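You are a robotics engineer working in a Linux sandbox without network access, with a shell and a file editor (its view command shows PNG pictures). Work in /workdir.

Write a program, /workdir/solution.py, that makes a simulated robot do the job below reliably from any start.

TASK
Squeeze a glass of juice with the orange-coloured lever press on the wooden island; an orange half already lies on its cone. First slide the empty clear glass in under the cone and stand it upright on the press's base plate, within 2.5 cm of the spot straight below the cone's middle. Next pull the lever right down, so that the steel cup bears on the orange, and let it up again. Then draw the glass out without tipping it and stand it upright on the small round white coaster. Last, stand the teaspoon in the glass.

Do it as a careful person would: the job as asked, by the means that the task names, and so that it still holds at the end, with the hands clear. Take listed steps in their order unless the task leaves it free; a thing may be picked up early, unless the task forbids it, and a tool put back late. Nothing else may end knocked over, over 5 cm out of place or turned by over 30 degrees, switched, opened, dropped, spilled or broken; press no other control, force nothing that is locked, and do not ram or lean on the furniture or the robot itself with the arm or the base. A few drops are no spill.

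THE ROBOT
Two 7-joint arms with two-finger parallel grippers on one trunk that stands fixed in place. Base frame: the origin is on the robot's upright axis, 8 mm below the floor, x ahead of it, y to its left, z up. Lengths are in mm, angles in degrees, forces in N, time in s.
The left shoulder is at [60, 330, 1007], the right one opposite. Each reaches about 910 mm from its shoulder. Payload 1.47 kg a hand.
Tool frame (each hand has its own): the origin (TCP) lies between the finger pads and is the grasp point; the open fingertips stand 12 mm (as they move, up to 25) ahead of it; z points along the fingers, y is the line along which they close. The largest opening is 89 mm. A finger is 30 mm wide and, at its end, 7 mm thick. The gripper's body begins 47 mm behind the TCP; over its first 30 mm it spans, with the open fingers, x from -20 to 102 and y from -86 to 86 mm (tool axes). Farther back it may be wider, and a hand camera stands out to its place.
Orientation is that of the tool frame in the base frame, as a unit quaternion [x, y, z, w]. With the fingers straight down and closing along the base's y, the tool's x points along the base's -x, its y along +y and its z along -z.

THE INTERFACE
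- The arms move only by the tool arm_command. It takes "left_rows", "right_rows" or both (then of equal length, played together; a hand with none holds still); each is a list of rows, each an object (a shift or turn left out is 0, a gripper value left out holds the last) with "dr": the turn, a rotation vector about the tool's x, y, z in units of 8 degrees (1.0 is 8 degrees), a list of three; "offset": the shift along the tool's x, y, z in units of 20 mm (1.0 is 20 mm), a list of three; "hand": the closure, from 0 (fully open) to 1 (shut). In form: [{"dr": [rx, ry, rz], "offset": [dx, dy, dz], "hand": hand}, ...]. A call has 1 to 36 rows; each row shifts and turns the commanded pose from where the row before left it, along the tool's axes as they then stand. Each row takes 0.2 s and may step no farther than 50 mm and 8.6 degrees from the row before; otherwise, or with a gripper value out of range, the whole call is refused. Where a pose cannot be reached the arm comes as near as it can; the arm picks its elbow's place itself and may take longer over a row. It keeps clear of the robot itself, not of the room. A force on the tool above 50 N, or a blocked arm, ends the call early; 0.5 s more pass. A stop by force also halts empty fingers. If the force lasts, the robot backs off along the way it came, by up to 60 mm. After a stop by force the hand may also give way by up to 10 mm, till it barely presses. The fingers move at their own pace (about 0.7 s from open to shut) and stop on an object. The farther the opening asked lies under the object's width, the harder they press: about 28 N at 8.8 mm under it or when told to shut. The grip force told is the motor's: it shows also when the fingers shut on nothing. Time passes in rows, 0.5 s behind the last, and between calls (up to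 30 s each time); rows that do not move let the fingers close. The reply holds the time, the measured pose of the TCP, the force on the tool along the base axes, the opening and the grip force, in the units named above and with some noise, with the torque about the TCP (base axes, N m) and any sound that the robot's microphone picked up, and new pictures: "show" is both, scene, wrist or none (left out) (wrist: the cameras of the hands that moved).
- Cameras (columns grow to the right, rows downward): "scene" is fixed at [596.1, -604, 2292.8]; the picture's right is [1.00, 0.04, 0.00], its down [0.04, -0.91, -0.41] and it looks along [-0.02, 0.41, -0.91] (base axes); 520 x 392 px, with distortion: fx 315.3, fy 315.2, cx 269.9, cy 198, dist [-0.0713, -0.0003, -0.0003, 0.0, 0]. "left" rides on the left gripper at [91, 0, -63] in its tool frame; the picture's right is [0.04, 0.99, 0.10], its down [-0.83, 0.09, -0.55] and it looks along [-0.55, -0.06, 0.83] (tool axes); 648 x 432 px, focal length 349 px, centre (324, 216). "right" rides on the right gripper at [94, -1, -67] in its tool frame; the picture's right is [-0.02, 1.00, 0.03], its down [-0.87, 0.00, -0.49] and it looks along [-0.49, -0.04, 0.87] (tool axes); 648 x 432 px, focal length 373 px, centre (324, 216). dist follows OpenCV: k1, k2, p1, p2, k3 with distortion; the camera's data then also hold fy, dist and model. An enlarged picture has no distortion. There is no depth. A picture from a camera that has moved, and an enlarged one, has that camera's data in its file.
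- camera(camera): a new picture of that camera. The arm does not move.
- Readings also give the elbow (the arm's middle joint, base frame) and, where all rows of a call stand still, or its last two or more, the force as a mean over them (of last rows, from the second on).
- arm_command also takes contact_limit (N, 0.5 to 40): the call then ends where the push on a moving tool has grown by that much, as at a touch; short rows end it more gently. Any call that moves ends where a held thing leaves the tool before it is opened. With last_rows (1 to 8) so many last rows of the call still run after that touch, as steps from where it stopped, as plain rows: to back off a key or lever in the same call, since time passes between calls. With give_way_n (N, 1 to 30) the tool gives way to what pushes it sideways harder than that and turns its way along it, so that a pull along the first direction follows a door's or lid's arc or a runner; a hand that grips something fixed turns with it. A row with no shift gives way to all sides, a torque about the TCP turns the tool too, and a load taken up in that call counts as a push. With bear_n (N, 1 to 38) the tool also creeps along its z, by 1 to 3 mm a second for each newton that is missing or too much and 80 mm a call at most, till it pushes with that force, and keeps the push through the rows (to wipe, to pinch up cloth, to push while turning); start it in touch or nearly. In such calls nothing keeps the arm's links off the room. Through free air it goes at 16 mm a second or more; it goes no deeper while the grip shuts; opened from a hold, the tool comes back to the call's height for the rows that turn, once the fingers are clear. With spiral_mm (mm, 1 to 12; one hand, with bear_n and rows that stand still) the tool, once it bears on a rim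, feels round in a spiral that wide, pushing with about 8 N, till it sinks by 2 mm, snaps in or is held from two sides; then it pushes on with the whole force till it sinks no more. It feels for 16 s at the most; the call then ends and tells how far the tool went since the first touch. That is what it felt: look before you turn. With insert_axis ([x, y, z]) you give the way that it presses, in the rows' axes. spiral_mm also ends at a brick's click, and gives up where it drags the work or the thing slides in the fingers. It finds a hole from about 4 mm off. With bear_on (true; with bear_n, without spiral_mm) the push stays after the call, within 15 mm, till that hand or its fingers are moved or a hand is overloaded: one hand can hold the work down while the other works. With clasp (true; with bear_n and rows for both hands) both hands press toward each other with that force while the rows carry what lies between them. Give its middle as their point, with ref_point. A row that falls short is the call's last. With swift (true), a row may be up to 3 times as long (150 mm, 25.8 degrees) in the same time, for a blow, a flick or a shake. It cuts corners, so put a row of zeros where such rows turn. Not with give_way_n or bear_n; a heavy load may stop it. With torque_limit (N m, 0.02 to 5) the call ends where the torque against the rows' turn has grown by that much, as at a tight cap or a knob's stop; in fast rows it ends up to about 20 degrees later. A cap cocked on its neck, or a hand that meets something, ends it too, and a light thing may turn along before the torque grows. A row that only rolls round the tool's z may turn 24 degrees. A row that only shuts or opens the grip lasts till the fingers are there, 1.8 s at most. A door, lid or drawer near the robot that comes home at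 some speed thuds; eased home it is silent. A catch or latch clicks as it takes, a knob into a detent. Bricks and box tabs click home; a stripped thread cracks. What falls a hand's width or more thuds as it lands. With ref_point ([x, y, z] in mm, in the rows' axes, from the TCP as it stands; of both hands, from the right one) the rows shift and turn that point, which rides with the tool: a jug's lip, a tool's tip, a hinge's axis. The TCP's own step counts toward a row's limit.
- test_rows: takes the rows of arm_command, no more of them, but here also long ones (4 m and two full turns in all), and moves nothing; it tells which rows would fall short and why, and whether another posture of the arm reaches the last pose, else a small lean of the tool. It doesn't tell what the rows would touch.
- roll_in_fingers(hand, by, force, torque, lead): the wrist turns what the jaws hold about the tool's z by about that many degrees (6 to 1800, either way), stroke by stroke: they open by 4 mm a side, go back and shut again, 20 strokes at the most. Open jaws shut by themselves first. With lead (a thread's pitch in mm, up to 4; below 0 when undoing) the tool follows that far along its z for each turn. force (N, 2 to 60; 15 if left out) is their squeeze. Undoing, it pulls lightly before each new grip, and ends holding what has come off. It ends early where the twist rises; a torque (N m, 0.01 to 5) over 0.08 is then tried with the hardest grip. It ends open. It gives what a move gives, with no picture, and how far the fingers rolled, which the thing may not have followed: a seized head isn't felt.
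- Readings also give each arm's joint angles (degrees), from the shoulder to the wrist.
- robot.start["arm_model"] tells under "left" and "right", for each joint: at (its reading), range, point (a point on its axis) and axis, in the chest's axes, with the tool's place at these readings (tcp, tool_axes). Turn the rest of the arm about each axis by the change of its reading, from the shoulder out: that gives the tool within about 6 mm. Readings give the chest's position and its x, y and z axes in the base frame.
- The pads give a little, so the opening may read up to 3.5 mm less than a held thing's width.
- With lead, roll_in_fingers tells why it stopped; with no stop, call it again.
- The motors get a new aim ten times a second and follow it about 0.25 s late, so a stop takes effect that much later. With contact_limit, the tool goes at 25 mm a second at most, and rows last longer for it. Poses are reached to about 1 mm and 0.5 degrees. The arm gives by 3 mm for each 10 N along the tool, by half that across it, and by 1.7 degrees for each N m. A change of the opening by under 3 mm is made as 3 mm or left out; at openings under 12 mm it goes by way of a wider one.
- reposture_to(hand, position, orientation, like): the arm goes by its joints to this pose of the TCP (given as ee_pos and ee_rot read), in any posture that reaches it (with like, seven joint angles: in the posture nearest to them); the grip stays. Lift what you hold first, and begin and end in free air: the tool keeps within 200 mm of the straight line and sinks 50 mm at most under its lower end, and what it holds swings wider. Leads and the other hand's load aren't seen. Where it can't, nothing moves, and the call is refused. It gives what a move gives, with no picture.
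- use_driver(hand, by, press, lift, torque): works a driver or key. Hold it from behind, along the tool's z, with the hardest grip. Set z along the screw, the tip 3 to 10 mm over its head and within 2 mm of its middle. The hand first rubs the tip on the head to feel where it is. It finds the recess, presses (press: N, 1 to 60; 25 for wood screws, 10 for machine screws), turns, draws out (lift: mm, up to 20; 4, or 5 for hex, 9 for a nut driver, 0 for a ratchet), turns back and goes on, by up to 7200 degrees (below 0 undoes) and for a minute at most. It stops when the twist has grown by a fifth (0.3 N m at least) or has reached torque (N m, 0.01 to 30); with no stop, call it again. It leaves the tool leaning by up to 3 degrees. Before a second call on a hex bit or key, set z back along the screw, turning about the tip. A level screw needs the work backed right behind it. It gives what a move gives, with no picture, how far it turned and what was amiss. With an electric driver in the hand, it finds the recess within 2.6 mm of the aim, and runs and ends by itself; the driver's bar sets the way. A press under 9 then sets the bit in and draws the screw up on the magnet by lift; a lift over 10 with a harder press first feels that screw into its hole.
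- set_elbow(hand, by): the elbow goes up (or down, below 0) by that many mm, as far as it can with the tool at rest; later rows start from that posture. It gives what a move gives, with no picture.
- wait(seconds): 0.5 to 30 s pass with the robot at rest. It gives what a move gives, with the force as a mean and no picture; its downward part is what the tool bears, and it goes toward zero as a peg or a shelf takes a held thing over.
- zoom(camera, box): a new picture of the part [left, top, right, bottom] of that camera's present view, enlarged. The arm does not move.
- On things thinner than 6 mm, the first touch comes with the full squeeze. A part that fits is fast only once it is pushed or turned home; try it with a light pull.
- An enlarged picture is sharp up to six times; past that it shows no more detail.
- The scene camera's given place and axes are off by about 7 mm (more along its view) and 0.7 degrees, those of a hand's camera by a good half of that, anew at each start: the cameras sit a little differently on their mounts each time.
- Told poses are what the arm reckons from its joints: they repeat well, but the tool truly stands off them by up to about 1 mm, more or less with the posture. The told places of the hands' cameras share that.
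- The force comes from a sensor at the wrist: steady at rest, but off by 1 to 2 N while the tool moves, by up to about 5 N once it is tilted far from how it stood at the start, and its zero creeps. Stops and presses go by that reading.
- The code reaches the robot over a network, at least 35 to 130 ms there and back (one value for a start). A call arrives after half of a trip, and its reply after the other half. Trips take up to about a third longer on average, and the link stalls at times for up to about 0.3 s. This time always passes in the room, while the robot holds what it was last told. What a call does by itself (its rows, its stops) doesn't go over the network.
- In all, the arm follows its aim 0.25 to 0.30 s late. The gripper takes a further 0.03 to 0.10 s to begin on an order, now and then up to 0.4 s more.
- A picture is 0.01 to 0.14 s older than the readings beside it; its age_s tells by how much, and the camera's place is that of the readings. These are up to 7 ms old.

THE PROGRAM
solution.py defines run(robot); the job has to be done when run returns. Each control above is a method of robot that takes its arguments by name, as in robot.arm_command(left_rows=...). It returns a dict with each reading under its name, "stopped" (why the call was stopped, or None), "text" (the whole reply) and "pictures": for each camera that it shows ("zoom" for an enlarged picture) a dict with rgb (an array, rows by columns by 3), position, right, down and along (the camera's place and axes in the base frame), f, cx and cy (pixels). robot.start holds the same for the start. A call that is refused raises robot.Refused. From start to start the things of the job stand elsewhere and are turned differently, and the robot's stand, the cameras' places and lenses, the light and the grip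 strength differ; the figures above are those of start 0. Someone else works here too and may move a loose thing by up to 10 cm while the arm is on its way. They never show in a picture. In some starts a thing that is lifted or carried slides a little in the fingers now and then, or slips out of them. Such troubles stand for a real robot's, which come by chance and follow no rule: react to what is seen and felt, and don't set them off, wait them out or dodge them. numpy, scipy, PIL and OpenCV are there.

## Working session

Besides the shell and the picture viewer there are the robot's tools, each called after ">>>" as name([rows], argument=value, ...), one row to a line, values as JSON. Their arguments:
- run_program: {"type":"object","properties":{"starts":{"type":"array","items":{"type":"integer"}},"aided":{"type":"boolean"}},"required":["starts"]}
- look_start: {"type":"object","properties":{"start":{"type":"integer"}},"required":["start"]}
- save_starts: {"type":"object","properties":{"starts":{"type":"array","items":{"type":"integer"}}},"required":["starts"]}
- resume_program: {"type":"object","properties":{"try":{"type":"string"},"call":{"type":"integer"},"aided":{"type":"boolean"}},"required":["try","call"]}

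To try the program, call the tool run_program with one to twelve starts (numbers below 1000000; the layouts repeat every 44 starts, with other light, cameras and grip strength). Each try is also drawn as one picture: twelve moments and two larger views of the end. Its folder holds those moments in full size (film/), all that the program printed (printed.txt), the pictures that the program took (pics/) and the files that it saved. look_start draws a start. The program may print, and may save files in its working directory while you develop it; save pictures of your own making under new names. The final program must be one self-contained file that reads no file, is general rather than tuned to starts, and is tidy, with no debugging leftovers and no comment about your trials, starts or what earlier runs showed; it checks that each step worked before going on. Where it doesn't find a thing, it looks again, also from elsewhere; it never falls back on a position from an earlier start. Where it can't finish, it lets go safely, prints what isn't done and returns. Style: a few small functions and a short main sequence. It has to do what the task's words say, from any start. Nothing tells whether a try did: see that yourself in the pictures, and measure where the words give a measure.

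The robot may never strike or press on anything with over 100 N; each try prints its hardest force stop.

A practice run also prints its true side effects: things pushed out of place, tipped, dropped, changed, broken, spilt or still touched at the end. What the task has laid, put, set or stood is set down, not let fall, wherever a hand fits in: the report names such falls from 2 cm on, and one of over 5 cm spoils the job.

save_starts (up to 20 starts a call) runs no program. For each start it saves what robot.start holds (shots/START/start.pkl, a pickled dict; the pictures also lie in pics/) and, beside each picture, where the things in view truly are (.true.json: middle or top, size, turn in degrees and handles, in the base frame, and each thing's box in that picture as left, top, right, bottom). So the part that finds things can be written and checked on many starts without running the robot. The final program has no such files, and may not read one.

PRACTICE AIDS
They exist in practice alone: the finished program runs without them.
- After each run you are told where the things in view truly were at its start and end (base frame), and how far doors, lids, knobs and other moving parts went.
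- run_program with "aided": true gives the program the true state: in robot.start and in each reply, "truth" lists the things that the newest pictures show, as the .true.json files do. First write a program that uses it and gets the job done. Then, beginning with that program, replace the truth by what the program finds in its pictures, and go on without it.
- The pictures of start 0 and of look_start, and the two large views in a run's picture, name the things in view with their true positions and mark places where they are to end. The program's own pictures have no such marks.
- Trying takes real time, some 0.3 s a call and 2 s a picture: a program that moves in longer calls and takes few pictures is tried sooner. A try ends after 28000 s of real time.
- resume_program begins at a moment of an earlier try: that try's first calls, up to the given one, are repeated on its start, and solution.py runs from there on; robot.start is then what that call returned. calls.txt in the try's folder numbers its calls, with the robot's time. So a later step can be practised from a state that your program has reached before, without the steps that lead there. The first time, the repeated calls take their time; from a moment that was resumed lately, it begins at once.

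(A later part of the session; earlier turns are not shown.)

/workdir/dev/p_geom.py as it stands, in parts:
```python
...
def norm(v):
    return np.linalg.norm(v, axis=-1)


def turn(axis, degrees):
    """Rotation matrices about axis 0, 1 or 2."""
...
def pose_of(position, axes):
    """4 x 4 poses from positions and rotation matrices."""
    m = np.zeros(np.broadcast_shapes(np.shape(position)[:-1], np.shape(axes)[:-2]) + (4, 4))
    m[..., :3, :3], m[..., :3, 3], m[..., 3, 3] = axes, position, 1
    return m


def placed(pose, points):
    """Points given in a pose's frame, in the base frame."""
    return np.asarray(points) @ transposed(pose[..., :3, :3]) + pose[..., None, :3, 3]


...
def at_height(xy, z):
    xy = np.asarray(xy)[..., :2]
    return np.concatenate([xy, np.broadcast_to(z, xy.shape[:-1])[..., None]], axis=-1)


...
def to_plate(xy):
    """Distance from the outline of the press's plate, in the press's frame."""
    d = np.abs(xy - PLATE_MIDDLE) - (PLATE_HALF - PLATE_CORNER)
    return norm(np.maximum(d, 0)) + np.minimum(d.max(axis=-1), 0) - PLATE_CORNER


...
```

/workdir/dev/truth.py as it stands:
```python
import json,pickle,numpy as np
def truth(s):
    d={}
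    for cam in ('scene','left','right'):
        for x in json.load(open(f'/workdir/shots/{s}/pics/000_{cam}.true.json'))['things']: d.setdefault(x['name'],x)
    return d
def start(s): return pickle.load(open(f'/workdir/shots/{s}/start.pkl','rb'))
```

>>> run_program(starts=[1,4,5,9,10,14,15,19,21,23,27,30], aided=true)

```text
start 1: the program ran to its end; ended at 14 s after 15 calls; force stops 0; side effects: none; picture: runs/010_start1/film.png
truly, at the start (base frame, mm): juice glass middle [532.0, 142.0, 953.0], turned -122.0 degrees; citrus press cup stand top [587.0, 404.0, 928.0], turned 155.0 degrees; citrus press lever middle [653.0, 470.0, 1423.0], turned to -0.0 degrees (shut 0.0, open 85.0); coaster middle [622.0, -105.0, 913.0], turned -95.0 degrees; teaspoon middle [466.0, -200.0, 913.0], turned -87.0 degrees; juice glass top [532.0, 142.0, 918.0], turned -122.0 degrees; citrus press cup middle [590.0, 410.0, 1203.0], slid to 0.0 (shut 0.0, open 78.0); orange half middle [587.0, 404.0, 1100.0], turned 85.0 degrees; citrus press middle [595.0, 422.0, 1097.0], turned -25.0 degrees
truly, at the end (base frame, mm): juice glass middle [532.0, 142.0, 953.0], turned -122.0 degrees; citrus press cup stand top [587.0, 404.0, 928.0], turned 155.0 degrees; citrus press lever middle [653.0, 470.0, 1423.0], turned to -0.0 degrees (shut 0.0, open 85.0); coaster middle [622.0, -105.0, 913.0], turned -95.0 degrees; teaspoon middle [466.0, -200.0, 913.0], turned -87.0 degrees; juice glass top [532.0, 142.0, 918.0], turned -122.0 degrees; rice beaker middle [754.0, 23.0, 960.0], turned 117.0 degrees; citrus press cup middle [590.0, 410.0, 1203.0], slid to 0.0 (shut 0.0, open 78.0); orange half middle [587.0, 404.0, 1100.0], turned 85.0 degrees;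 citrus press middle [595.0, 422.0, 1097.0], turned -25.0 degrees; spice drawer middle [602.0, 218.0, 754.0], slid to 38.7 (shut 0.0, open 360.0)
truly, parts that move: citrus press lever turns from 0 (shut) to 85 (open) degrees: -0 at the start, -0 to -0 on the way, -0 at the end; citrus press cup slides from 0 (shut) to 78 (open) mm: 0 at the start, 0 to 0 on the way, 0 at the end; spice drawer slides from 0 (shut) to 360 (open) mm: 38.7 at the start, 38.7 to 38.7 on the way, 38.7 at the end; kitchen scale tare button slides from 0 (shut) to 2 (open) mm: -0 at the start, -0 to -0 on the way, -0 at the end; utensil drawer slides from 0 (shut) to 360 (open) mm: 55.4 at the start, 55.4 to 55.4 on the way, 55.4 at the end
r  [-0.7  0.5 -0.3] [-0.1 -0.1  0.1];r  [0.3 0.  1.1] [ 0.1 -0.1  0.2];noview
r  [-1.5  0.3 -0.3] [-0.3  0.   0.3];

start 4: the program ran to its end; ended at 14 s after 15 calls; force stops 0; side effects: none; picture: runs/010_start4/film.png
truly, at the start (base frame, mm): juice glass middle [351.0, 118.0, 932.0], turned 92.0 degrees; citrus press cup stand top [488.0, 343.0, 908.0], turned 156.0 degrees; citrus press lever middle [552.0, 409.0, 1404.0], turned to -0.0 degrees (shut 0.0, open 85.0); coaster middle [544.0, -225.0, 893.0], turned 30.0 degrees; teaspoon middle [540.0, 2.0, 893.0], turned 159.0 degrees; juice glass top [351.0, 118.0, 899.0], turned 92.0 degrees; citrus press cup middle [490.0, 349.0, 1183.0], slid to 0.0 (shut 0.0, open 78.0); orange half middle [488.0, 343.0, 1080.0], turned 86.0 degrees; citrus press middle [496.0, 361.0, 1078.0], turned -24.0 degrees
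truly, at the end (base frame, mm): juice glass middle [351.0, 118.0, 932.0], turned 92.0 degrees; citrus press cup stand top [488.0, 343.0, 908.0], turned 156.0 degrees; citrus press lever middle [552.0, 409.0, 1404.0], turned to -0.0 degrees (shut 0.0, open 85.0); coaster middle [544.0, -225.0, 893.0], turned 30.0 degrees; teaspoon middle [540.0, 2.0, 893.0], turned 159.0 degrees; juice glass top [351.0, 118.0, 899.0], turned 92.0 degrees; citrus press cup middle [490.0, 349.0, 1183.0], slid to 0.0 (shut 0.0, open 78.0); orange half middle [488.0, 343.0, 1080.0], turned 86.0 degrees; citrus press middle [496.0, 361.0, 1078.0], turned -24.0 degrees; rice beaker middle [678.0, 38.0, 940.0], turned 94.0 degrees; spice drawer middle [504.0, 65.0, 735.0], slid to 0.0 (shut 0.0, open 360.0)
truly, parts that move: citrus press lever turns from 0 (shut) to 85 (open) degrees: -0 at the start, -0 to -0 on the way, -0 at the end; citrus press cup slides from 0 (shut) to 78 (open) mm: 0 at the start, 0 to 0 on the way, 0 at the end; spice drawer slides from 0 (shut) to 360 (open) mm: 0 at the start, 0 to 0 on the way, 0 at the end; utensil drawer slides from 0 (shut) to 360 (open) mm: 52.2 at the start, 52.2 to 52.2 on the way, 52.2 at the end; kitchen scale tare button slides from 0 (shut) to 2 (open) mm: -0 at the start, -0 to -0 on the way, -0 at the end
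r  [-0.6  0.2 -0.4] [-0.2  0.2  0.1];r  [-0.2 -0.2 -0.8] [0. 0. 0.];noview
r  [ 0.1 -0.5 -0.3] [-0.3 -0.2 -0.2];

start 5: the program ran to its end; ended at 13 s after 15 calls; force stops 0; side effects: none; picture: runs/010_start5/film.png
truly, at the start (base frame, mm): juice glass middle [373.0, -460.0, 942.0], turned -131.0 degrees; citrus press cup stand top [650.0, -248.0, 918.0], turned 108.0 degrees; citrus press lever middle [743.0, -252.0, 1414.0], turned to -0.0 degrees (shut 0.0, open 85.0); coaster middle [306.0, -579.0, 903.0], turned -129.0 degrees; teaspoon middle [383.0, -719.0, 903.0], turned -4.0 degrees; juice glass top [373.0, -460.0, 909.0], turned -131.0 degrees; citrus press cup middle [656.0, -246.0, 1193.0], slid to 0.0 (shut 0.0, open 78.0); orange half middle [650.0, -248.0, 1090.0], turned 38.0 degrees; rice beaker middle [544.0, -559.0, 951.0], turned 67.0 degrees; citrus press middle [669.0, -242.0, 1088.0], turned -72.0 degrees
truly, at the end (base frame, mm): juice glass middle [373.0, -460.0, 942.0], turned -131.0 degrees; citrus press cup stand top [650.0, -248.0, 918.0], turned 108.0 degrees; citrus press lever middle [743.0, -252.0, 1414.0], turned to -0.0 degrees (shut 0.0, open 85.0); coaster middle [306.0, -579.0, 903.0], turned -129.0 degrees; teaspoon middle [383.0, -719.0, 903.0], turned -4.0 degrees; juice glass top [373.0, -460.0, 909.0], turned -131.0 degrees; rice beaker middle [544.0, -559.0, 951.0], turned 67.0 degrees; spice drawer middle [567.0, -440.0, 745.0], slid to 0.0 (shut 0.0, open 360.0)
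truly, parts that move: citrus press lever turns from 0 (shut) to 85 (open) degrees: -0 at the start, -0 to -0 on the way, -0 at the end; citrus press cup slides from 0 (shut) to 78 (open) mm: 0 at the start, 0 to 0 on the way, 0 at the end; spice drawer slides from 0 (shut) to 360 (open) mm: 0 at the start, 0 to 0 on the way, 0 at the end; utensil drawer slides from 0 (shut) to 360 (open) mm: 66.3 at the start, 66.3 to 66.3 on the way, 66.3 at the end; kitchen scale tare button slides from 0 (shut) to 2 (open) mm: -0 at the start, -0 to -0 on the way, -0 at the end
r  [-0.5 -0.3 -0.8] [0.  0.3 0.2];r  [-0.4  0.1 -0.8] [-0.2  0.2  0.3];noview
r  [-0.4 -0.5 -0. ] [-0.3  0.1 -0. ];

start 9: the program ran to its end; ended at 15 s after 15 calls; force stops 0; side effects: none; picture: runs/010_start9/film.png
truly, at the start (base frame, mm): juice glass middle [671.0, -138.0, 947.0], turned -137.0 degrees; citrus press cup stand top [519.0, 103.0, 920.0], turned 169.0 degrees; citrus press lever middle [567.0, 182.0, 1416.0], turned to -0.0 degrees (shut 0.0, open 85.0); coaster middle [577.0, -473.0, 905.0], turned 119.0 degrees; teaspoon middle [349.0, -521.0, 905.0], turned -47.0 degrees; juice glass top [671.0, -138.0, 911.0], turned -137.0 degrees; citrus press cup middle [520.0, 109.0, 1195.0], slid to 0.0 (shut 0.0, open 78.0); orange half middle [519.0, 103.0, 1092.0], turned 99.0 degrees; citrus press middle [523.0, 123.0, 1089.0], turned -11.0 degrees
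truly, at the end (base frame, mm): juice glass middle [671.0, -138.0, 947.0], turned -137.0 degrees; citrus press cup stand top [519.0, 103.0, 920.0], turned 169.0 degrees; citrus press lever middle [567.0, 182.0, 1416.0], turned to -0.0 degrees (shut 0.0, open 85.0); coaster middle [577.0, -473.0, 905.0], turned 119.0 degrees; teaspoon middle [349.0, -521.0, 905.0], turned -47.0 degrees; juice glass top [671.0, -138.0, 911.0], turned -137.0 degrees; rice beaker middle [679.0, -282.0, 952.0], turned 129.0 degrees; citrus press cup middle [520.0, 109.0, 1195.0], slid to 0.0 (shut 0.0, open 78.0); copper beaker middle [915.0, -266.0, 945.0], turned 85.0 degrees; piece of pasta dough middle [847.0, -59.0, 919.0], turned 88.0 degrees; orange half middle [519.0, 103.0, 1092.0], turned 99.0 degrees; lunch plate middle [872.0, -62.0, 911.0], turned 85.0 degrees; citrus press middle [523.0, 123.0, 1089.0], turned -11.0 degrees; piece of pasta dough middle [897.0, -67.0, 920.0], turned 85.0 degrees; spice drawer middle [485.0, -223.0, 747.0], slid to 0.0 (shut 0.0, open 360.0); kitchen scale middle [797.0, -600.0, 911.0], turned -95.0 degrees
truly, parts that move: citrus press lever turns from 0 (shut) to 85 (open) degrees: -0 at the start, -0 to -0 on the way, -0 at the end; citrus press cup slides from 0 (shut) to 78 (open) mm: 0 at the start, 0 to 0 on the way, 0 at the end; spice drawer slides from 0 (shut) to 360 (open) mm: 0 at the start, 0 to 0 on the way, 0 at the end; kitchen scale tare button slides from 0 (shut) to 2 (open) mm: -0 at the start, -0 to -0 on the way, -0 at the end
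r  [-0.  -0.1  0.3] [0.3 0.1 0.1];r  [ 0.1 -0.  -0.5] [-0.   0.1  0.1];noview
r  [-1.4  0.7 -0.3] [-0.  -0.2 -0. ];

start 10: the program ran to its end; ended at 15 s after 15 calls; force stops 0; side effects: none; picture: runs/010_start10/film.png
truly, at the start (base frame, mm): juice glass middle [395.0, -53.0, 953.0], turned -81.0 degrees; citrus press cup stand top [619.0, 286.0, 927.0], turned 140.0 degrees; citrus press lever middle [699.0, 331.0, 1423.0], turned to -0.0 degrees (shut 0.0, open 85.0); coaster middle [505.0, -196.0, 912.0], turned -3.0 degrees; teaspoon middle [534.0, -313.0, 912.0], turned 151.0 degrees; juice glass top [395.0, -53.0, 918.0], turned -81.0 degrees; citrus press cup middle [623.0, 291.0, 1202.0], slid to 0.0 (shut 0.0, open 78.0); orange half middle [619.0, 286.0, 1099.0], turned 70.0 degrees; citrus press middle [632.0, 301.0, 1097.0], turned -40.0 degrees
truly, at the end (base frame, mm): juice glass middle [395.0, -53.0, 953.0], turned -81.0 degrees; citrus press cup stand top [619.0, 286.0, 927.0], turned 140.0 degrees; citrus press lever middle [699.0, 331.0, 1423.0], turned to -0.0 degrees (shut 0.0, open 85.0); coaster middle [505.0, -196.0, 912.0], turned -3.0 degrees; teaspoon middle [534.0, -313.0, 912.0], turned 151.0 degrees; juice glass top [395.0, -53.0, 918.0], turned -81.0 degrees; kitchen scale tare button middle [738.0, -332.0, 928.0], slid to -0.0 (shut 0.0, open 2.0); prep bowl middle [659.0, -470.0, 945.0], turned 84.0 degrees; orange half middle [619.0, 286.0, 1099.0], turned 70.0 degrees; citrus press cup middle [623.0, 291.0, 1202.0], slid to 0.0 (shut 0.0, open 78.0); spice drawer middle [526.0, 97.0, 754.0], slid to 0.0 (shut 0.0, open 360.0); kitchen scale middle [829.0, -287.0, 918.0], turned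 -96.0 degrees; citrus press middle [632.0, 301.0, 1097.0], turned -40.0 degrees; rice beaker middle [767.0, -59.0, 959.0], turned 84.0 degrees; utensil drawer middle [466.0, -466.0, 754.0], slid to 0.0 (shut 0.0, open 360.0)
truly, parts that move: citrus press lever turns from 0 (shut) to 85 (open) degrees: -0 at the start, -0 to -0 on the way, -0 at the end; citrus press cup slides from 0 (shut) to 78 (open) mm: 0 at the start, 0 to 0 on the way, 0 at the end; cutlery drawer slides from 0 (shut) to 360 (open) mm: 0 at the start, 0 to 0 on the way, 0 at the end; kitchen scale tare button slides from 0 (shut) to 2 (open) mm: -0 at the start, -0 to -0 on the way, -0 at the end; utensil drawer slides from 0 (shut) to 360 (open) mm: 0 at the start, 0 to 0 on the way, 0 at the end; spice drawer slides from 0 (shut) to 360 (open) mm: 0 at the start, 0 to 0 on the way, 0 at the end
l  [-0.3 -0.3  0.1] [-0.   0.  -0.2];r  [-1.   0.3 -0.3] [-0. -0. -0.];noview
l  [-0.1  0.2  1. ] [-0.2  0.1 -0.1];

start 14: the program ran to its end; ended at 13 s after 15 calls; force stops 0; side effects: none; picture: runs/010_start14/film.png
truly, at the start (base frame, mm): juice glass middle [485.0, -616.0, 952.0], turned 89.0 degrees; citrus press cup stand top [691.0, -336.0, 925.0], turned 103.0 degrees; citrus press lever middle [782.0, -348.0, 1420.0], turned to -0.0 degrees (shut 0.0, open 85.0); coaster middle [409.0, -805.0, 910.0], turned -101.0 degrees; teaspoon middle [278.0, -581.0, 910.0], turned 15.0 degrees; juice glass top [485.0, -616.0, 916.0], turned 89.0 degrees; citrus press cup middle [697.0, -334.0, 1200.0], slid to 0.0 (shut 0.0, open 78.0); orange half middle [691.0, -336.0, 1097.0], turned 33.0 degrees
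truly, at the end (base frame, mm): juice glass middle [485.0, -616.0, 952.0], turned 89.0 degrees; citrus press cup stand top [691.0, -336.0, 925.0], turned 103.0 degrees; citrus press lever middle [782.0, -348.0, 1420.0], turned to -0.0 degrees (shut 0.0, open 85.0); coaster middle [409.0, -805.0, 910.0], turned -101.0 degrees; rice beaker middle [596.0, -748.0, 957.0], turned 33.0 degrees; kitchen scale tare button middle [522.0, -931.0, 926.0], slid to -0.0 (shut 0.0, open 2.0); prep bowl middle [378.0, -997.0, 942.0], turned 48.0 degrees; kitchen scale middle [623.0, -947.0, 916.0], turned -132.0 degrees; utensil drawer middle [190.0, -852.0, 751.0], slid to 44.3 (shut 0.0, open 360.0); spice drawer middle [600.0, -459.0, 751.0], slid to 0.0 (shut 0.0, open 360.0)
truly, parts that move: citrus press lever turns from 0 (shut) to 85 (open) degrees: -0 at the start, -0 to -0 on the way, -0 at the end; citrus press cup slides from 0 (shut) to 78 (open) mm: 0 at the start, 0 to 0 on the way, 0 at the end; spice drawer slides from 0 (shut) to 360 (open) mm: 0 at the start, 0 to 0 on the way, 0 at the end; kitchen scale tare button slides from 0 (shut) to 2 (open) mm: -0 at the start, -0 to -0 on the way, -0 at the end; utensil drawer slides from 0 (shut) to 360 (open) mm: 44.3 at the start, 44.3 to 44.3 on the way, 44.3 at the end
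r  [-0.5  0.6 -0.7] [ 0.1  0.2 -0.1];r  [ 0.   0.3 -0.7] [ 0.   0.2 -0. ];noview
r  [-0.1  0.   0.5] [-0.1 -0.2 -0.2];

start 15: the program ran to its end; ended at 14 s after 15 calls; force stops 0; side effects: none; picture: runs/010_start15/film.png
truly, at the start (base frame, mm): juice glass middle [499.0, -665.0, 949.0], turned 47.0 degrees; citrus press cup stand top [652.0, -535.0, 923.0], turned 112.0 degrees; citrus press lever middle [745.0, -532.0, 1418.0], turned to -0.0 degrees (shut 0.0, open 85.0); coaster middle [220.0, -826.0, 907.0], turned 166.0 degrees; teaspoon middle [94.0, -900.0, 908.0], turned 144.0 degrees; juice glass top [499.0, -665.0, 913.0], turned 47.0 degrees; citrus press cup middle [658.0, -533.0, 1197.0], slid to 0.0 (shut 0.0, open 78.0); orange half middle [652.0, -535.0, 1095.0], turned 42.0 degrees
truly, at the end (base frame, mm): juice glass middle [499.0, -665.0, 949.0], turned 47.0 degrees; citrus press cup stand top [652.0, -535.0, 923.0], turned 112.0 degrees; citrus press lever middle [745.0, -532.0, 1418.0], turned to -0.0 degrees (shut 0.0, open 85.0); coaster middle [220.0, -826.0, 907.0], turned 166.0 degrees; teaspoon middle [94.0, -900.0, 908.0], turned 144.0 degrees; rice beaker middle [496.0, -860.0, 955.0], turned 38.0 degrees; orange half middle [652.0, -535.0, 1095.0], turned 42.0 degrees; citrus press cup middle [658.0, -533.0, 1197.0], slid to 0.0 (shut 0.0, open 78.0); spice drawer middle [452.0, -676.0, 749.0], slid to 0.0 (shut 0.0, open 360.0); citrus press middle [671.0, -528.0, 1092.0], turned -68.0 degrees; piece of pasta dough middle [747.0, -885.0, 922.0], turned 41.0 degrees; lunch plate middle [761.0, -905.0, 914.0], turned 38.0 degrees; copper beaker middle [642.0, -1076.0, 947.0], turned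 38.0 degrees; kitchen scale tare button middle [293.0, -1128.0, 924.0], slid to -0.0 (shut 0.0, open 2.0); piece of pasta dough middle [775.0, -927.0, 923.0], turned 38.0 degrees
truly, parts that move: citrus press lever turns from 0 (shut) to 85 (open) degrees: -0 at the start, -0 to -0 on the way, -0 at the end; citrus press cup slides from 0 (shut) to 78 (open) mm: 0 at the start, 0 to 0 on the way, 0 at the end; spice drawer slides from 0 (shut) to 360 (open) mm: 0 at the start, 0 to 0 on the way, 0 at the end; kitchen scale tare button slides from 0 (shut) to 2 (open) mm: -0 at the start, -0 to -0 on the way, -0 at the end; utensil drawer slides from 0 (shut) to 360 (open) mm: 0 at the start, 0 to 0 on the way, 0 at the end
r  [-0.2 -0.4 -0.5] [-0.1  0.2 -0.1];r  [ 0.5 -0.5  0.2] [-0.1 -0.  -0.2];noview
r  [-0.5 -0.2 -1.8] [-0.1 -0.3 -0.1];

start 19: the program ran to its end; ended at 12 s after 15 calls; force stops 0; side effects: none; picture: runs/010_start19/film.png
truly, at the start (base frame, mm): juice glass middle [369.0, -580.0, 948.0], turned 38.0 degrees; citrus press cup stand top [635.0, -460.0, 924.0], turned 127.0 degrees; citrus press lever middle [724.0, -433.0, 1420.0], turned to -0.0 degrees (shut 0.0, open 85.0); coaster middle [304.0, -722.0, 909.0], turned 118.0 degrees; teaspoon middle [194.0, -955.0, 909.0], turned 65.0 degrees; juice glass top [369.0, -580.0, 914.0], turned 38.0 degrees; citrus press cup middle [640.0, -456.0, 1199.0], slid to 0.0 (shut 0.0, open 78.0); orange half middle [635.0, -460.0, 1096.0], turned 57.0 degrees; citrus press middle [651.0, -448.0, 1093.0], turned -53.0 degrees
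truly, at the end (base frame, mm): juice glass middle [369.0, -580.0, 948.0], turned 38.0 degrees; citrus press cup stand top [635.0, -460.0, 924.0], turned 127.0 degrees; citrus press lever middle [724.0, -433.0, 1420.0], turned to -0.0 degrees (shut 0.0, open 85.0); coaster middle [304.0, -722.0, 909.0], turned 118.0 degrees; teaspoon middle [194.0, -955.0, 909.0], turned 65.0 degrees; rice beaker middle [463.0, -819.0, 956.0], turned -7.0 degrees; orange half middle [635.0, -460.0, 1096.0], turned 57.0 degrees; citrus press cup middle [640.0, -456.0, 1199.0], slid to 0.0 (shut 0.0, open 78.0); spice drawer middle [543.0, -555.0, 751.0], slid to 0.0 (shut 0.0, open 360.0); prep bowl middle [277.0, -1073.0, 942.0], turned 44.0 degrees
truly, parts that move: citrus press lever turns from 0 (shut) to 85 (open) degrees: -0 at the start, -0 to -0 on the way, -0 at the end; citrus press cup slides from 0 (shut) to 78 (open) mm: 0 at the start, 0 to 0 on the way, 0 at the end; spice drawer slides from 0 (shut) to 360 (open) mm: 0 at the start, 0 to 0 on the way, 0 at the end
r  [ 0.3  0.2 -0.6] [0.1 0.1 0.1];r  [ 0.   0.4 -0.6] [ 0.1 -0.1 -0.1];noview
r  [ 0.6 -0.3  0.7] [ 0.3 -0.1  0.2];

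start 21: the program ran to its end; ended at 11 s after 15 calls; force stops 0; side effects: none; picture: runs/010_start21/film.png
truly, at the start (base frame, mm): juice glass middle [352.0, -131.0, 951.0], turned -104.0 degrees; citrus press cup stand top [478.0, 189.0, 927.0], turned 176.0 degrees; citrus press lever middle [516.0, 274.0, 1422.0], turned to -0.0 degrees (shut 0.0, open 85.0); coaster middle [422.0, -39.0, 912.0], turned -140.0 degrees; teaspoon middle [368.0, -284.0, 912.0], turned -29.0 degrees; juice glass top [352.0, -131.0, 917.0], turned -104.0 degrees; citrus press cup middle [478.0, 196.0, 1202.0], slid to 0.0 (shut 0.0, open 78.0); orange half middle [478.0, 189.0, 1099.0], turned 106.0 degrees; citrus press middle [479.0, 209.0, 1096.0], turned -4.0 degrees
truly, at the end (base frame, mm): juice glass middle [352.0, -131.0, 951.0], turned -104.0 degrees; citrus press cup stand top [478.0, 189.0, 927.0], turned 176.0 degrees; citrus press lever middle [516.0, 274.0, 1422.0], turned to -0.0 degrees (shut 0.0, open 85.0); coaster middle [422.0, -39.0, 912.0], turned -140.0 degrees; teaspoon middle [368.0, -284.0, 912.0], turned -29.0 degrees; juice glass top [352.0, -131.0, 917.0], turned -104.0 degrees; citrus press cup middle [478.0, 196.0, 1202.0], slid to 0.0 (shut 0.0, open 78.0); orange half middle [478.0, 189.0, 1099.0], turned 106.0 degrees; citrus press middle [479.0, 209.0, 1096.0], turned -4.0 degrees; rice beaker middle [633.0, -134.0, 959.0], turned 86.0 degrees; spice drawer middle [509.0, 5.0, 754.0], slid to 0.0 (shut 0.0, open 360.0); kitchen scale tare button middle [736.0, -417.0, 928.0], slid to -0.0 (shut 0.0, open 2.0)
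truly, parts that move: citrus press lever turns from 0 (shut) to 85 (open) degrees: -0 at the start, -0 to -0 on the way, -0 at the end; citrus press cup slides from 0 (shut) to 78 (open) mm: 0 at the start, 0 to 0 on the way, 0 at the end; spice drawer slides from 0 (shut) to 360 (open) mm: 0 at the start, 0 to 0 on the way, 0 at the end; kitchen scale tare button slides from 0 (shut) to 2 (open) mm: -0 at the start, -0 to -0 on the way, -0 at the end
r  [-0.4 -0.2  0.5] [ 0.2 -0.   0.1];r  [-0.7 -0.5 -0.2] [-0.   0.1 -0.1];noview
r  [ 0.3 -0.4 -0.2] [ 0.2 -0.  -0.1];

start 23: the program ran to its end; ended at 13 s after 15 calls; force stops 0; side effects: none; picture: runs/010_start23/film.png
truly, at the start (base frame, mm): juice glass middle [420.0, -481.0, 940.0], turned -157.0 degrees; citrus press cup stand top [649.0, -306.0, 915.0], turned 103.0 degrees; citrus press lever middle [741.0, -318.0, 1411.0], turned to -0.0 degrees (shut 0.0, open 85.0); coaster middle [467.0, -823.0, 900.0], turned 86.0 degrees; teaspoon middle [251.0, -678.0, 900.0], turned -168.0 degrees; juice glass top [420.0, -481.0, 906.0], turned -157.0 degrees; citrus press cup middle [655.0, -305.0, 1190.0], slid to 0.0 (shut 0.0, open 78.0); orange half middle [649.0, -306.0, 1087.0], turned 33.0 degrees; citrus press middle [669.0, -302.0, 1085.0], turned -77.0 degrees
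truly, at the end (base frame, mm): juice glass middle [420.0, -481.0, 940.0], turned -157.0 degrees; citrus press cup stand top [649.0, -306.0, 915.0], turned 103.0 degrees; citrus press lever middle [741.0, -318.0, 1411.0], turned to -0.0 degrees (shut 0.0, open 85.0); coaster middle [467.0, -823.0, 900.0], turned 86.0 degrees; teaspoon middle [251.0, -678.0, 900.0], turned -168.0 degrees; rice beaker middle [528.0, -712.0, 947.0], turned 18.0 degrees; orange half middle [649.0, -306.0, 1087.0], turned 33.0 degrees; spice drawer middle [564.0, -504.0, 742.0], slid to 0.0 (shut 0.0, open 360.0); citrus press cup middle [655.0, -305.0, 1190.0], slid to 0.0 (shut 0.0, open 78.0); citrus press middle [669.0, -302.0, 1085.0], turned -77.0 degrees
truly, parts that move: citrus press lever turns from 0 (shut) to 85 (open) degrees: -0 at the start, -0 to -0 on the way, -0 at the end; citrus press cup slides from 0 (shut) to 78 (open) mm: 0 at the start, 0 to 0 on the way, 0 at the end; spice drawer slides from 0 (shut) to 360 (open) mm: 0 at the start, 0 to 0 on the way, 0 at the end; kitchen scale tare button slides from 0 (shut) to 2 (open) mm: -0 at the start, -0 to -0 on the way, -0 at the end
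r  [-1.1 -0.4  0.1] [-0.2 -0.1  0.1];r  [-0.7  0.3  0.5] [ 0.2  0.1 -0.2];noview
r  [ 0.4 -0.5  0.1] [-0.4 -0.  -0. ];

start 27: the program ran to its end; ended at 16 s after 15 calls; force stops 0; side effects: none; picture: runs/010_start27/film.png
truly, at the start (base frame, mm): juice glass middle [719.0, 63.0, 939.0], turned -106.0 degrees; citrus press cup stand top [757.0, 414.0, 915.0], turned 179.0 degrees; citrus press lever middle [791.0, 500.0, 1411.0], turned to -0.0 degrees (shut 0.0, open 85.0); coaster middle [881.0, -99.0, 900.0], turned 74.0 degrees; teaspoon middle [849.0, 51.0, 900.0], turned 100.0 degrees; juice glass top [719.0, 63.0, 906.0], turned -106.0 degrees; citrus press cup middle [757.0, 420.0, 1190.0], slid to 0.0 (shut 0.0, open 78.0)
truly, at the end (base frame, mm): juice glass middle [719.0, 63.0, 939.0], turned -106.0 degrees; citrus press cup stand top [757.0, 414.0, 915.0], turned 179.0 degrees; citrus press lever middle [791.0, 500.0, 1411.0], turned to -0.0 degrees (shut 0.0, open 85.0); coaster middle [881.0, -99.0, 900.0], turned 74.0 degrees; teaspoon middle [849.0, 51.0, 900.0], turned 100.0 degrees; juice glass top [719.0, 63.0, 906.0], turned -106.0 degrees; rice beaker middle [910.0, 136.0, 947.0], turned 132.0 degrees; spice drawer middle [759.0, 82.0, 742.0], slid to 0.0 (shut 0.0, open 360.0); citrus press cup middle [757.0, 420.0, 1190.0], slid to 0.0 (shut 0.0, open 78.0)
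truly, parts that move: citrus press lever turns from 0 (shut) to 85 (open) degrees: -0 at the start, -0 to -0 on the way, -0 at the end; citrus press cup slides from 0 (shut) to 78 (open) mm: 0 at the start, 0 to 0 on the way, 0 at the end; spice drawer slides from 0 (shut) to 360 (open) mm: 0 at the start, 0 to 0 on the way, 0 at the end; kitchen scale tare button slides from 0 (shut) to 2 (open) mm: -0 at the start, -0 to -0 on the way, -0 at the end
r  [-0.5  0.1  0.6] [ 0.3  0.1 -0. ];r  [-0.7 -0.2  0.8] [-0.1  0.  -0.1];noview
r  [-0.8 -0.5  1. ] [0.2 0.  0.1];

start 30: the program ran to its end; ended at 14 s after 15 calls; force stops 0; side effects: none; picture: runs/010_start30/film.png
truly, at the start (base frame, mm): juice glass middle [562.0, -163.0, 952.0], turned 110.0 degrees; citrus press cup stand top [720.0, 173.0, 927.0], turned 174.0 degrees; citrus press lever middle [761.0, 256.0, 1423.0], turned to -0.0 degrees (shut 0.0, open 85.0); coaster middle [668.0, -370.0, 912.0], turned -5.0 degrees; teaspoon middle [661.0, -193.0, 912.0], turned -105.0 degrees; juice glass top [562.0, -163.0, 918.0], turned 110.0 degrees; citrus press cup middle [721.0, 179.0, 1202.0], slid to 0.0 (shut 0.0, open 78.0); orange half middle [720.0, 173.0, 1099.0], turned 104.0 degrees
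truly, at the end (base frame, mm): juice glass middle [562.0, -163.0, 952.0], turned 110.0 degrees; citrus press cup stand top [720.0, 173.0, 927.0], turned 174.0 degrees; citrus press lever middle [761.0, 256.0, 1423.0], turned to -0.0 degrees (shut 0.0, open 85.0); coaster middle [668.0, -370.0, 912.0], turned -5.0 degrees; teaspoon middle [661.0, -193.0, 912.0], turned -105.0 degrees; juice glass top [562.0, -163.0, 918.0], turned 110.0 degrees; citrus press cup middle [721.0, 179.0, 1202.0], slid to 0.0 (shut 0.0, open 78.0); spice drawer middle [697.0, -66.0, 754.0], slid to 29.0 (shut 0.0, open 360.0); rice beaker middle [948.0, -197.0, 960.0], turned 130.0 degrees; orange half middle [720.0, 173.0, 1099.0], turned 104.0 degrees; kitchen scale tare button middle [941.0, -380.0, 929.0], slid to -0.0 (shut 0.0, open 2.0)
truly, parts that move: citrus press lever turns from 0 (shut) to 85 (open) degrees: -0 at the start, -0 to -0 on the way, -0 at the end; citrus press cup slides from 0 (shut) to 78 (open) mm: 0 at the start, 0 to 0 on the way, 0 at the end; spice drawer slides from 0 (shut) to 360 (open) mm: 29 at the start, 29 to 29 on the way, 29 at the end; kitchen scale tare button slides from 0 (shut) to 2 (open) mm: -0 at the start, -0 to -0 on the way, -0 at the end; utensil drawer slides from 0 (shut) to 360 (open) mm: 0 at the start, 0 to 0 on the way, 0 at the end
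r  [-0.3 -0.2  0.2] [0.2 0.  0.3];r  [-0.6 -0.3  0.1] [-0.1  0.2  0.2];noview
r  [-0.9 -0.4  0.3] [ 0.1  0.1 -0. ];
```

```bash
cd /workdir
cat > dev/p_pic.py <<'E'

# ---------------------------------------------------------------- pictures

class Picture:
    """A picture with its camera."""

    def __init__(self, data):
        self.rgb = np.asarray(data["rgb"], np.float32)
        self.position = np.array(data["position"], float)
        self.axes = np.column_stack([data["right"], data["down"], data["along"]])
        self.f, self.centre = data["f"], np.array([data["cx"], data["cy"]])
        self.size = np.array(self.rgb.shape[1::-1])

    def pixels(self, points):
        local = (np.asarray(points) - self.position) @ self.axes
        return self.centre + self.f * local[..., :2] / np.maximum(local[..., 2:], 1.0)

    def shows(self, points):
        pixels = self.pixels(points)
        return ((pixels > 1) & (pixels < self.size - 2)).all(axis=-1)

    def read(self, image, pixels):
        """The values of an image of this picture's size at a two-dimensional array of pixels."""
        return cv2.remap(image, pixels.astype(np.float32), None, cv2.INTER_LINEAR, borderMode=cv2.BORDER_REPLICATE)


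class Grid:
    """A level raster on which pictures are laid out as if seen from straight above."""

    def __init__(self, low, high, z, pitch):
        self.low, self.pitch = np.array(low, float), pitch
        x, y = np.meshgrid(np.arange(low[0], high[0], pitch), np.arange(low[1], high[1], pitch))
        self.points = at_height(np.stack([x, y], axis=-1), z)

    def view(self, pictures):
        """The colours on the raster, and where it is seen at all."""
        rgb, seen = np.zeros(self.points.shape, np.float32), np.zeros(self.points.shape[:2], bool)
        for picture in pictures:
            new = picture.shows(self.points) & ~seen
            if new.any():
                span = self.pitch * picture.f / np.median(norm(self.points[new] - picture.position))
                smooth = cv2.GaussianBlur(picture.rgb, (0, 0), 0.4 * span)
                rgb[new] = picture.read(smooth, picture.pixels(self.points))[new]
                seen |= new
        return rgb, seen

E
cat > dev/data.py <<'E'
import sys,glob,json,time,os;sys.path.insert(0,'/workdir/dev')
from truth import *
from PIL import Image
import numpy as np
def src(names='head geom arm plan motion pic see'): return ''.join(open(f'/workdir/dev/p_{n}.py').read() for n in names.split() if os.path.exists(f'/workdir/dev/p_{n}.py'))
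exec(compile(src(),'lib','exec'))
np.set_printoptions(precision=1,suppress=True,linewidth=170)
def load(f):
    j=json.load(open(f[:-4]+'.json')); j['rgb']=np.array(Image.open(f).convert('RGB')); return Picture(j)
def tiles(d): return [load(f) for f in sorted(glob.glob(d+'/pics/*zoom.png'))[:9]]
def hands(d): return [load(f) for f in sorted(glob.glob(d+'/pics/*_left.png')+glob.glob(d+'/pics/*_right.png')) if '000_' not in f]
S10=[1,4,5,9,10,14,15,19,21,23,27,30]
class T:
    def __init__(s,n):
        t=truth(n); st=t['citrus press cup stand']; s.table=st['top'][2]-18
        s.press=pose_of(at_height(st['top'],s.table),turn(2,st['yaw']-180)); s.glass=at_height(t['juice glass']['centre'],s.table); s.gsize=t['juice glass']['size']
        s.coaster=at_height(t['coaster']['centre'],s.table+5.5); s.csize=t['coaster']['size'][0]; sp=t['teaspoon']; s.spoon_length=sp['size'][0]
        R=turn(2,sp['yaw']+180); s.spoon=pose_of(at_height(sp['centre'],s.table)-R[:,0]*s.spoon_length/2,R); s.spoon_mid=at_height(sp['centre'],s.table); s.t=t
def sheet(ims,cols,f='/tmp/a.png'):
    h=max(i.shape[0] for i in ims);w=max(i.shape[1] for i in ims)
    W=np.zeros((h*((len(ims)+cols-1)//cols),w*cols,3),np.uint8)
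    for k,i in enumerate(ims):
        if i.ndim==2:i=np.dstack([i]*3)
        W[h*(k//cols):h*(k//cols)+i.shape[0],w*(k%cols):w*(k%cols)+i.shape[1]]=np.clip(i,0,255)
    Image.fromarray(W).save(f)
E
cat > /tmp/t.py <<'E'
import sys;sys.path.insert(0,'dev')
from data import *
A=[[],[],[],[]]
for n in S10:
    t=T(n);P=tiles(f'runs/010_start{n}')
    for k,(c,z,r) in enumerate(((t.glass,t.table+t.gsize[2],90),(t.spoon_mid,t.table,90),(t.coaster,t.table,90),(t.press[:3,3],t.table+18,190))):
        A[k].append(Grid(c[:2]-r,c[:2]+r,z,r/62).view(P)[0][::-1])
sheet(sum(A,[]),12)
sheet([cv2.resize(hands(f'runs/010_start{n}')[0].rgb,None,fx=.57,fy=.57,interpolation=cv2.INTER_AREA) for n in S10],4,'/tmp/b.png')
E
python3 /tmp/t.py
```

```text
(no output)
```

View /tmp/a.png

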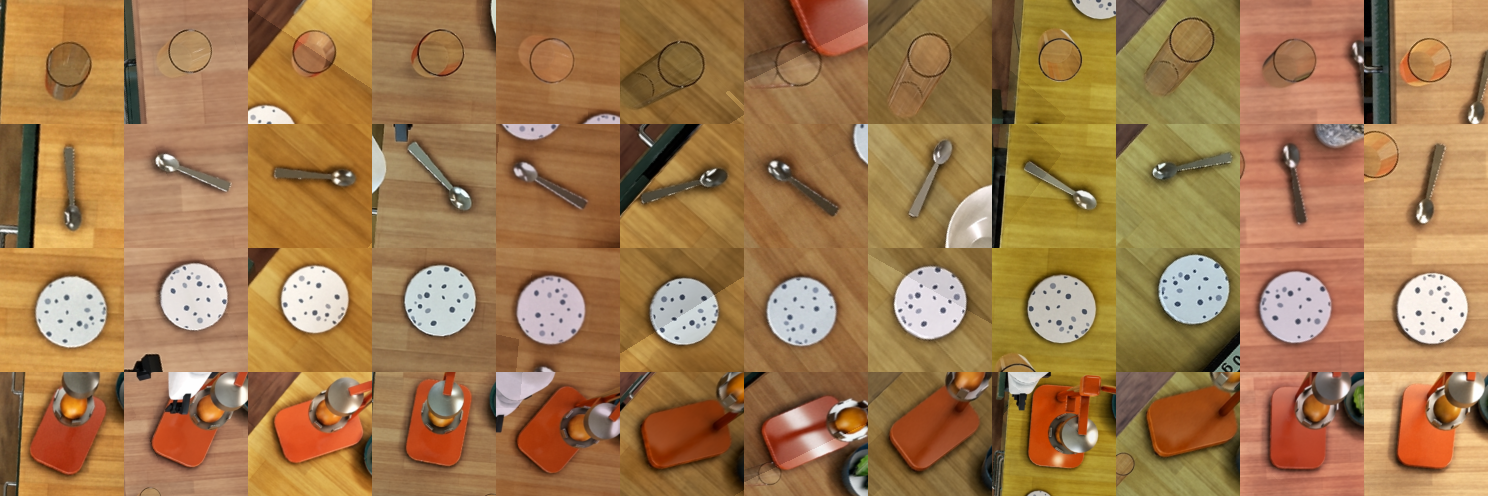

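View /tmp/b.png

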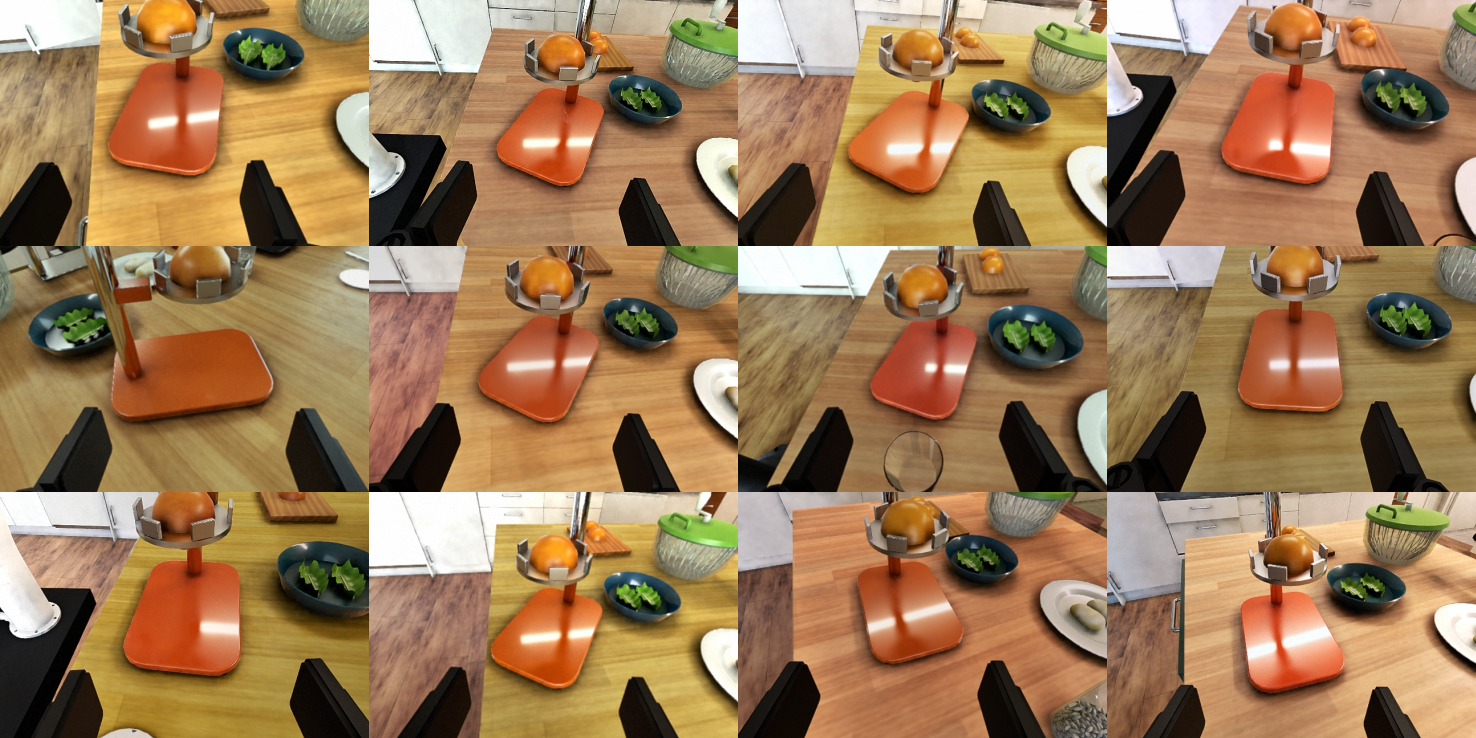

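```bash
cd /workdir
cat > /tmp/t.py <<'E'
import sys;sys.path.insert(0,'dev')
from data import *
t=T(0);p=load('runs/009_start0/pics/097_right.png')
x,y=np.meshgrid(np.arange(-10,130,.125),np.arange(-20,20,.125))
im=p.read(p.rgb,p.pixels(placed(t.spoon,np.stack([x,y,0*x+5],-1).reshape(-1,3)).reshape(x.shape+(3,))))
im[::80]=255;im[:,::80]=255
ims=[]
for n in (10,21):
  t=T(n);p=hands(f'runs/010_start{n}')[0]
  y,x=np.meshgrid(np.arange(-120,160,.5),np.arange(-100,100,.5))
  i2=p.read(p.rgb,p.pixels(placed(t.press,np.stack([x,y,0*x+17],-1).reshape(-1,3)).reshape(x.shape+(3,))))
  i2[np.abs(to_plate(np.stack([x,y],-1)))<.3]=(0,255,255); ims.append(i2)
sheet([im,np.hstack(ims)],1)
E
python3 /tmp/t.py
```

```text
(no output)
```

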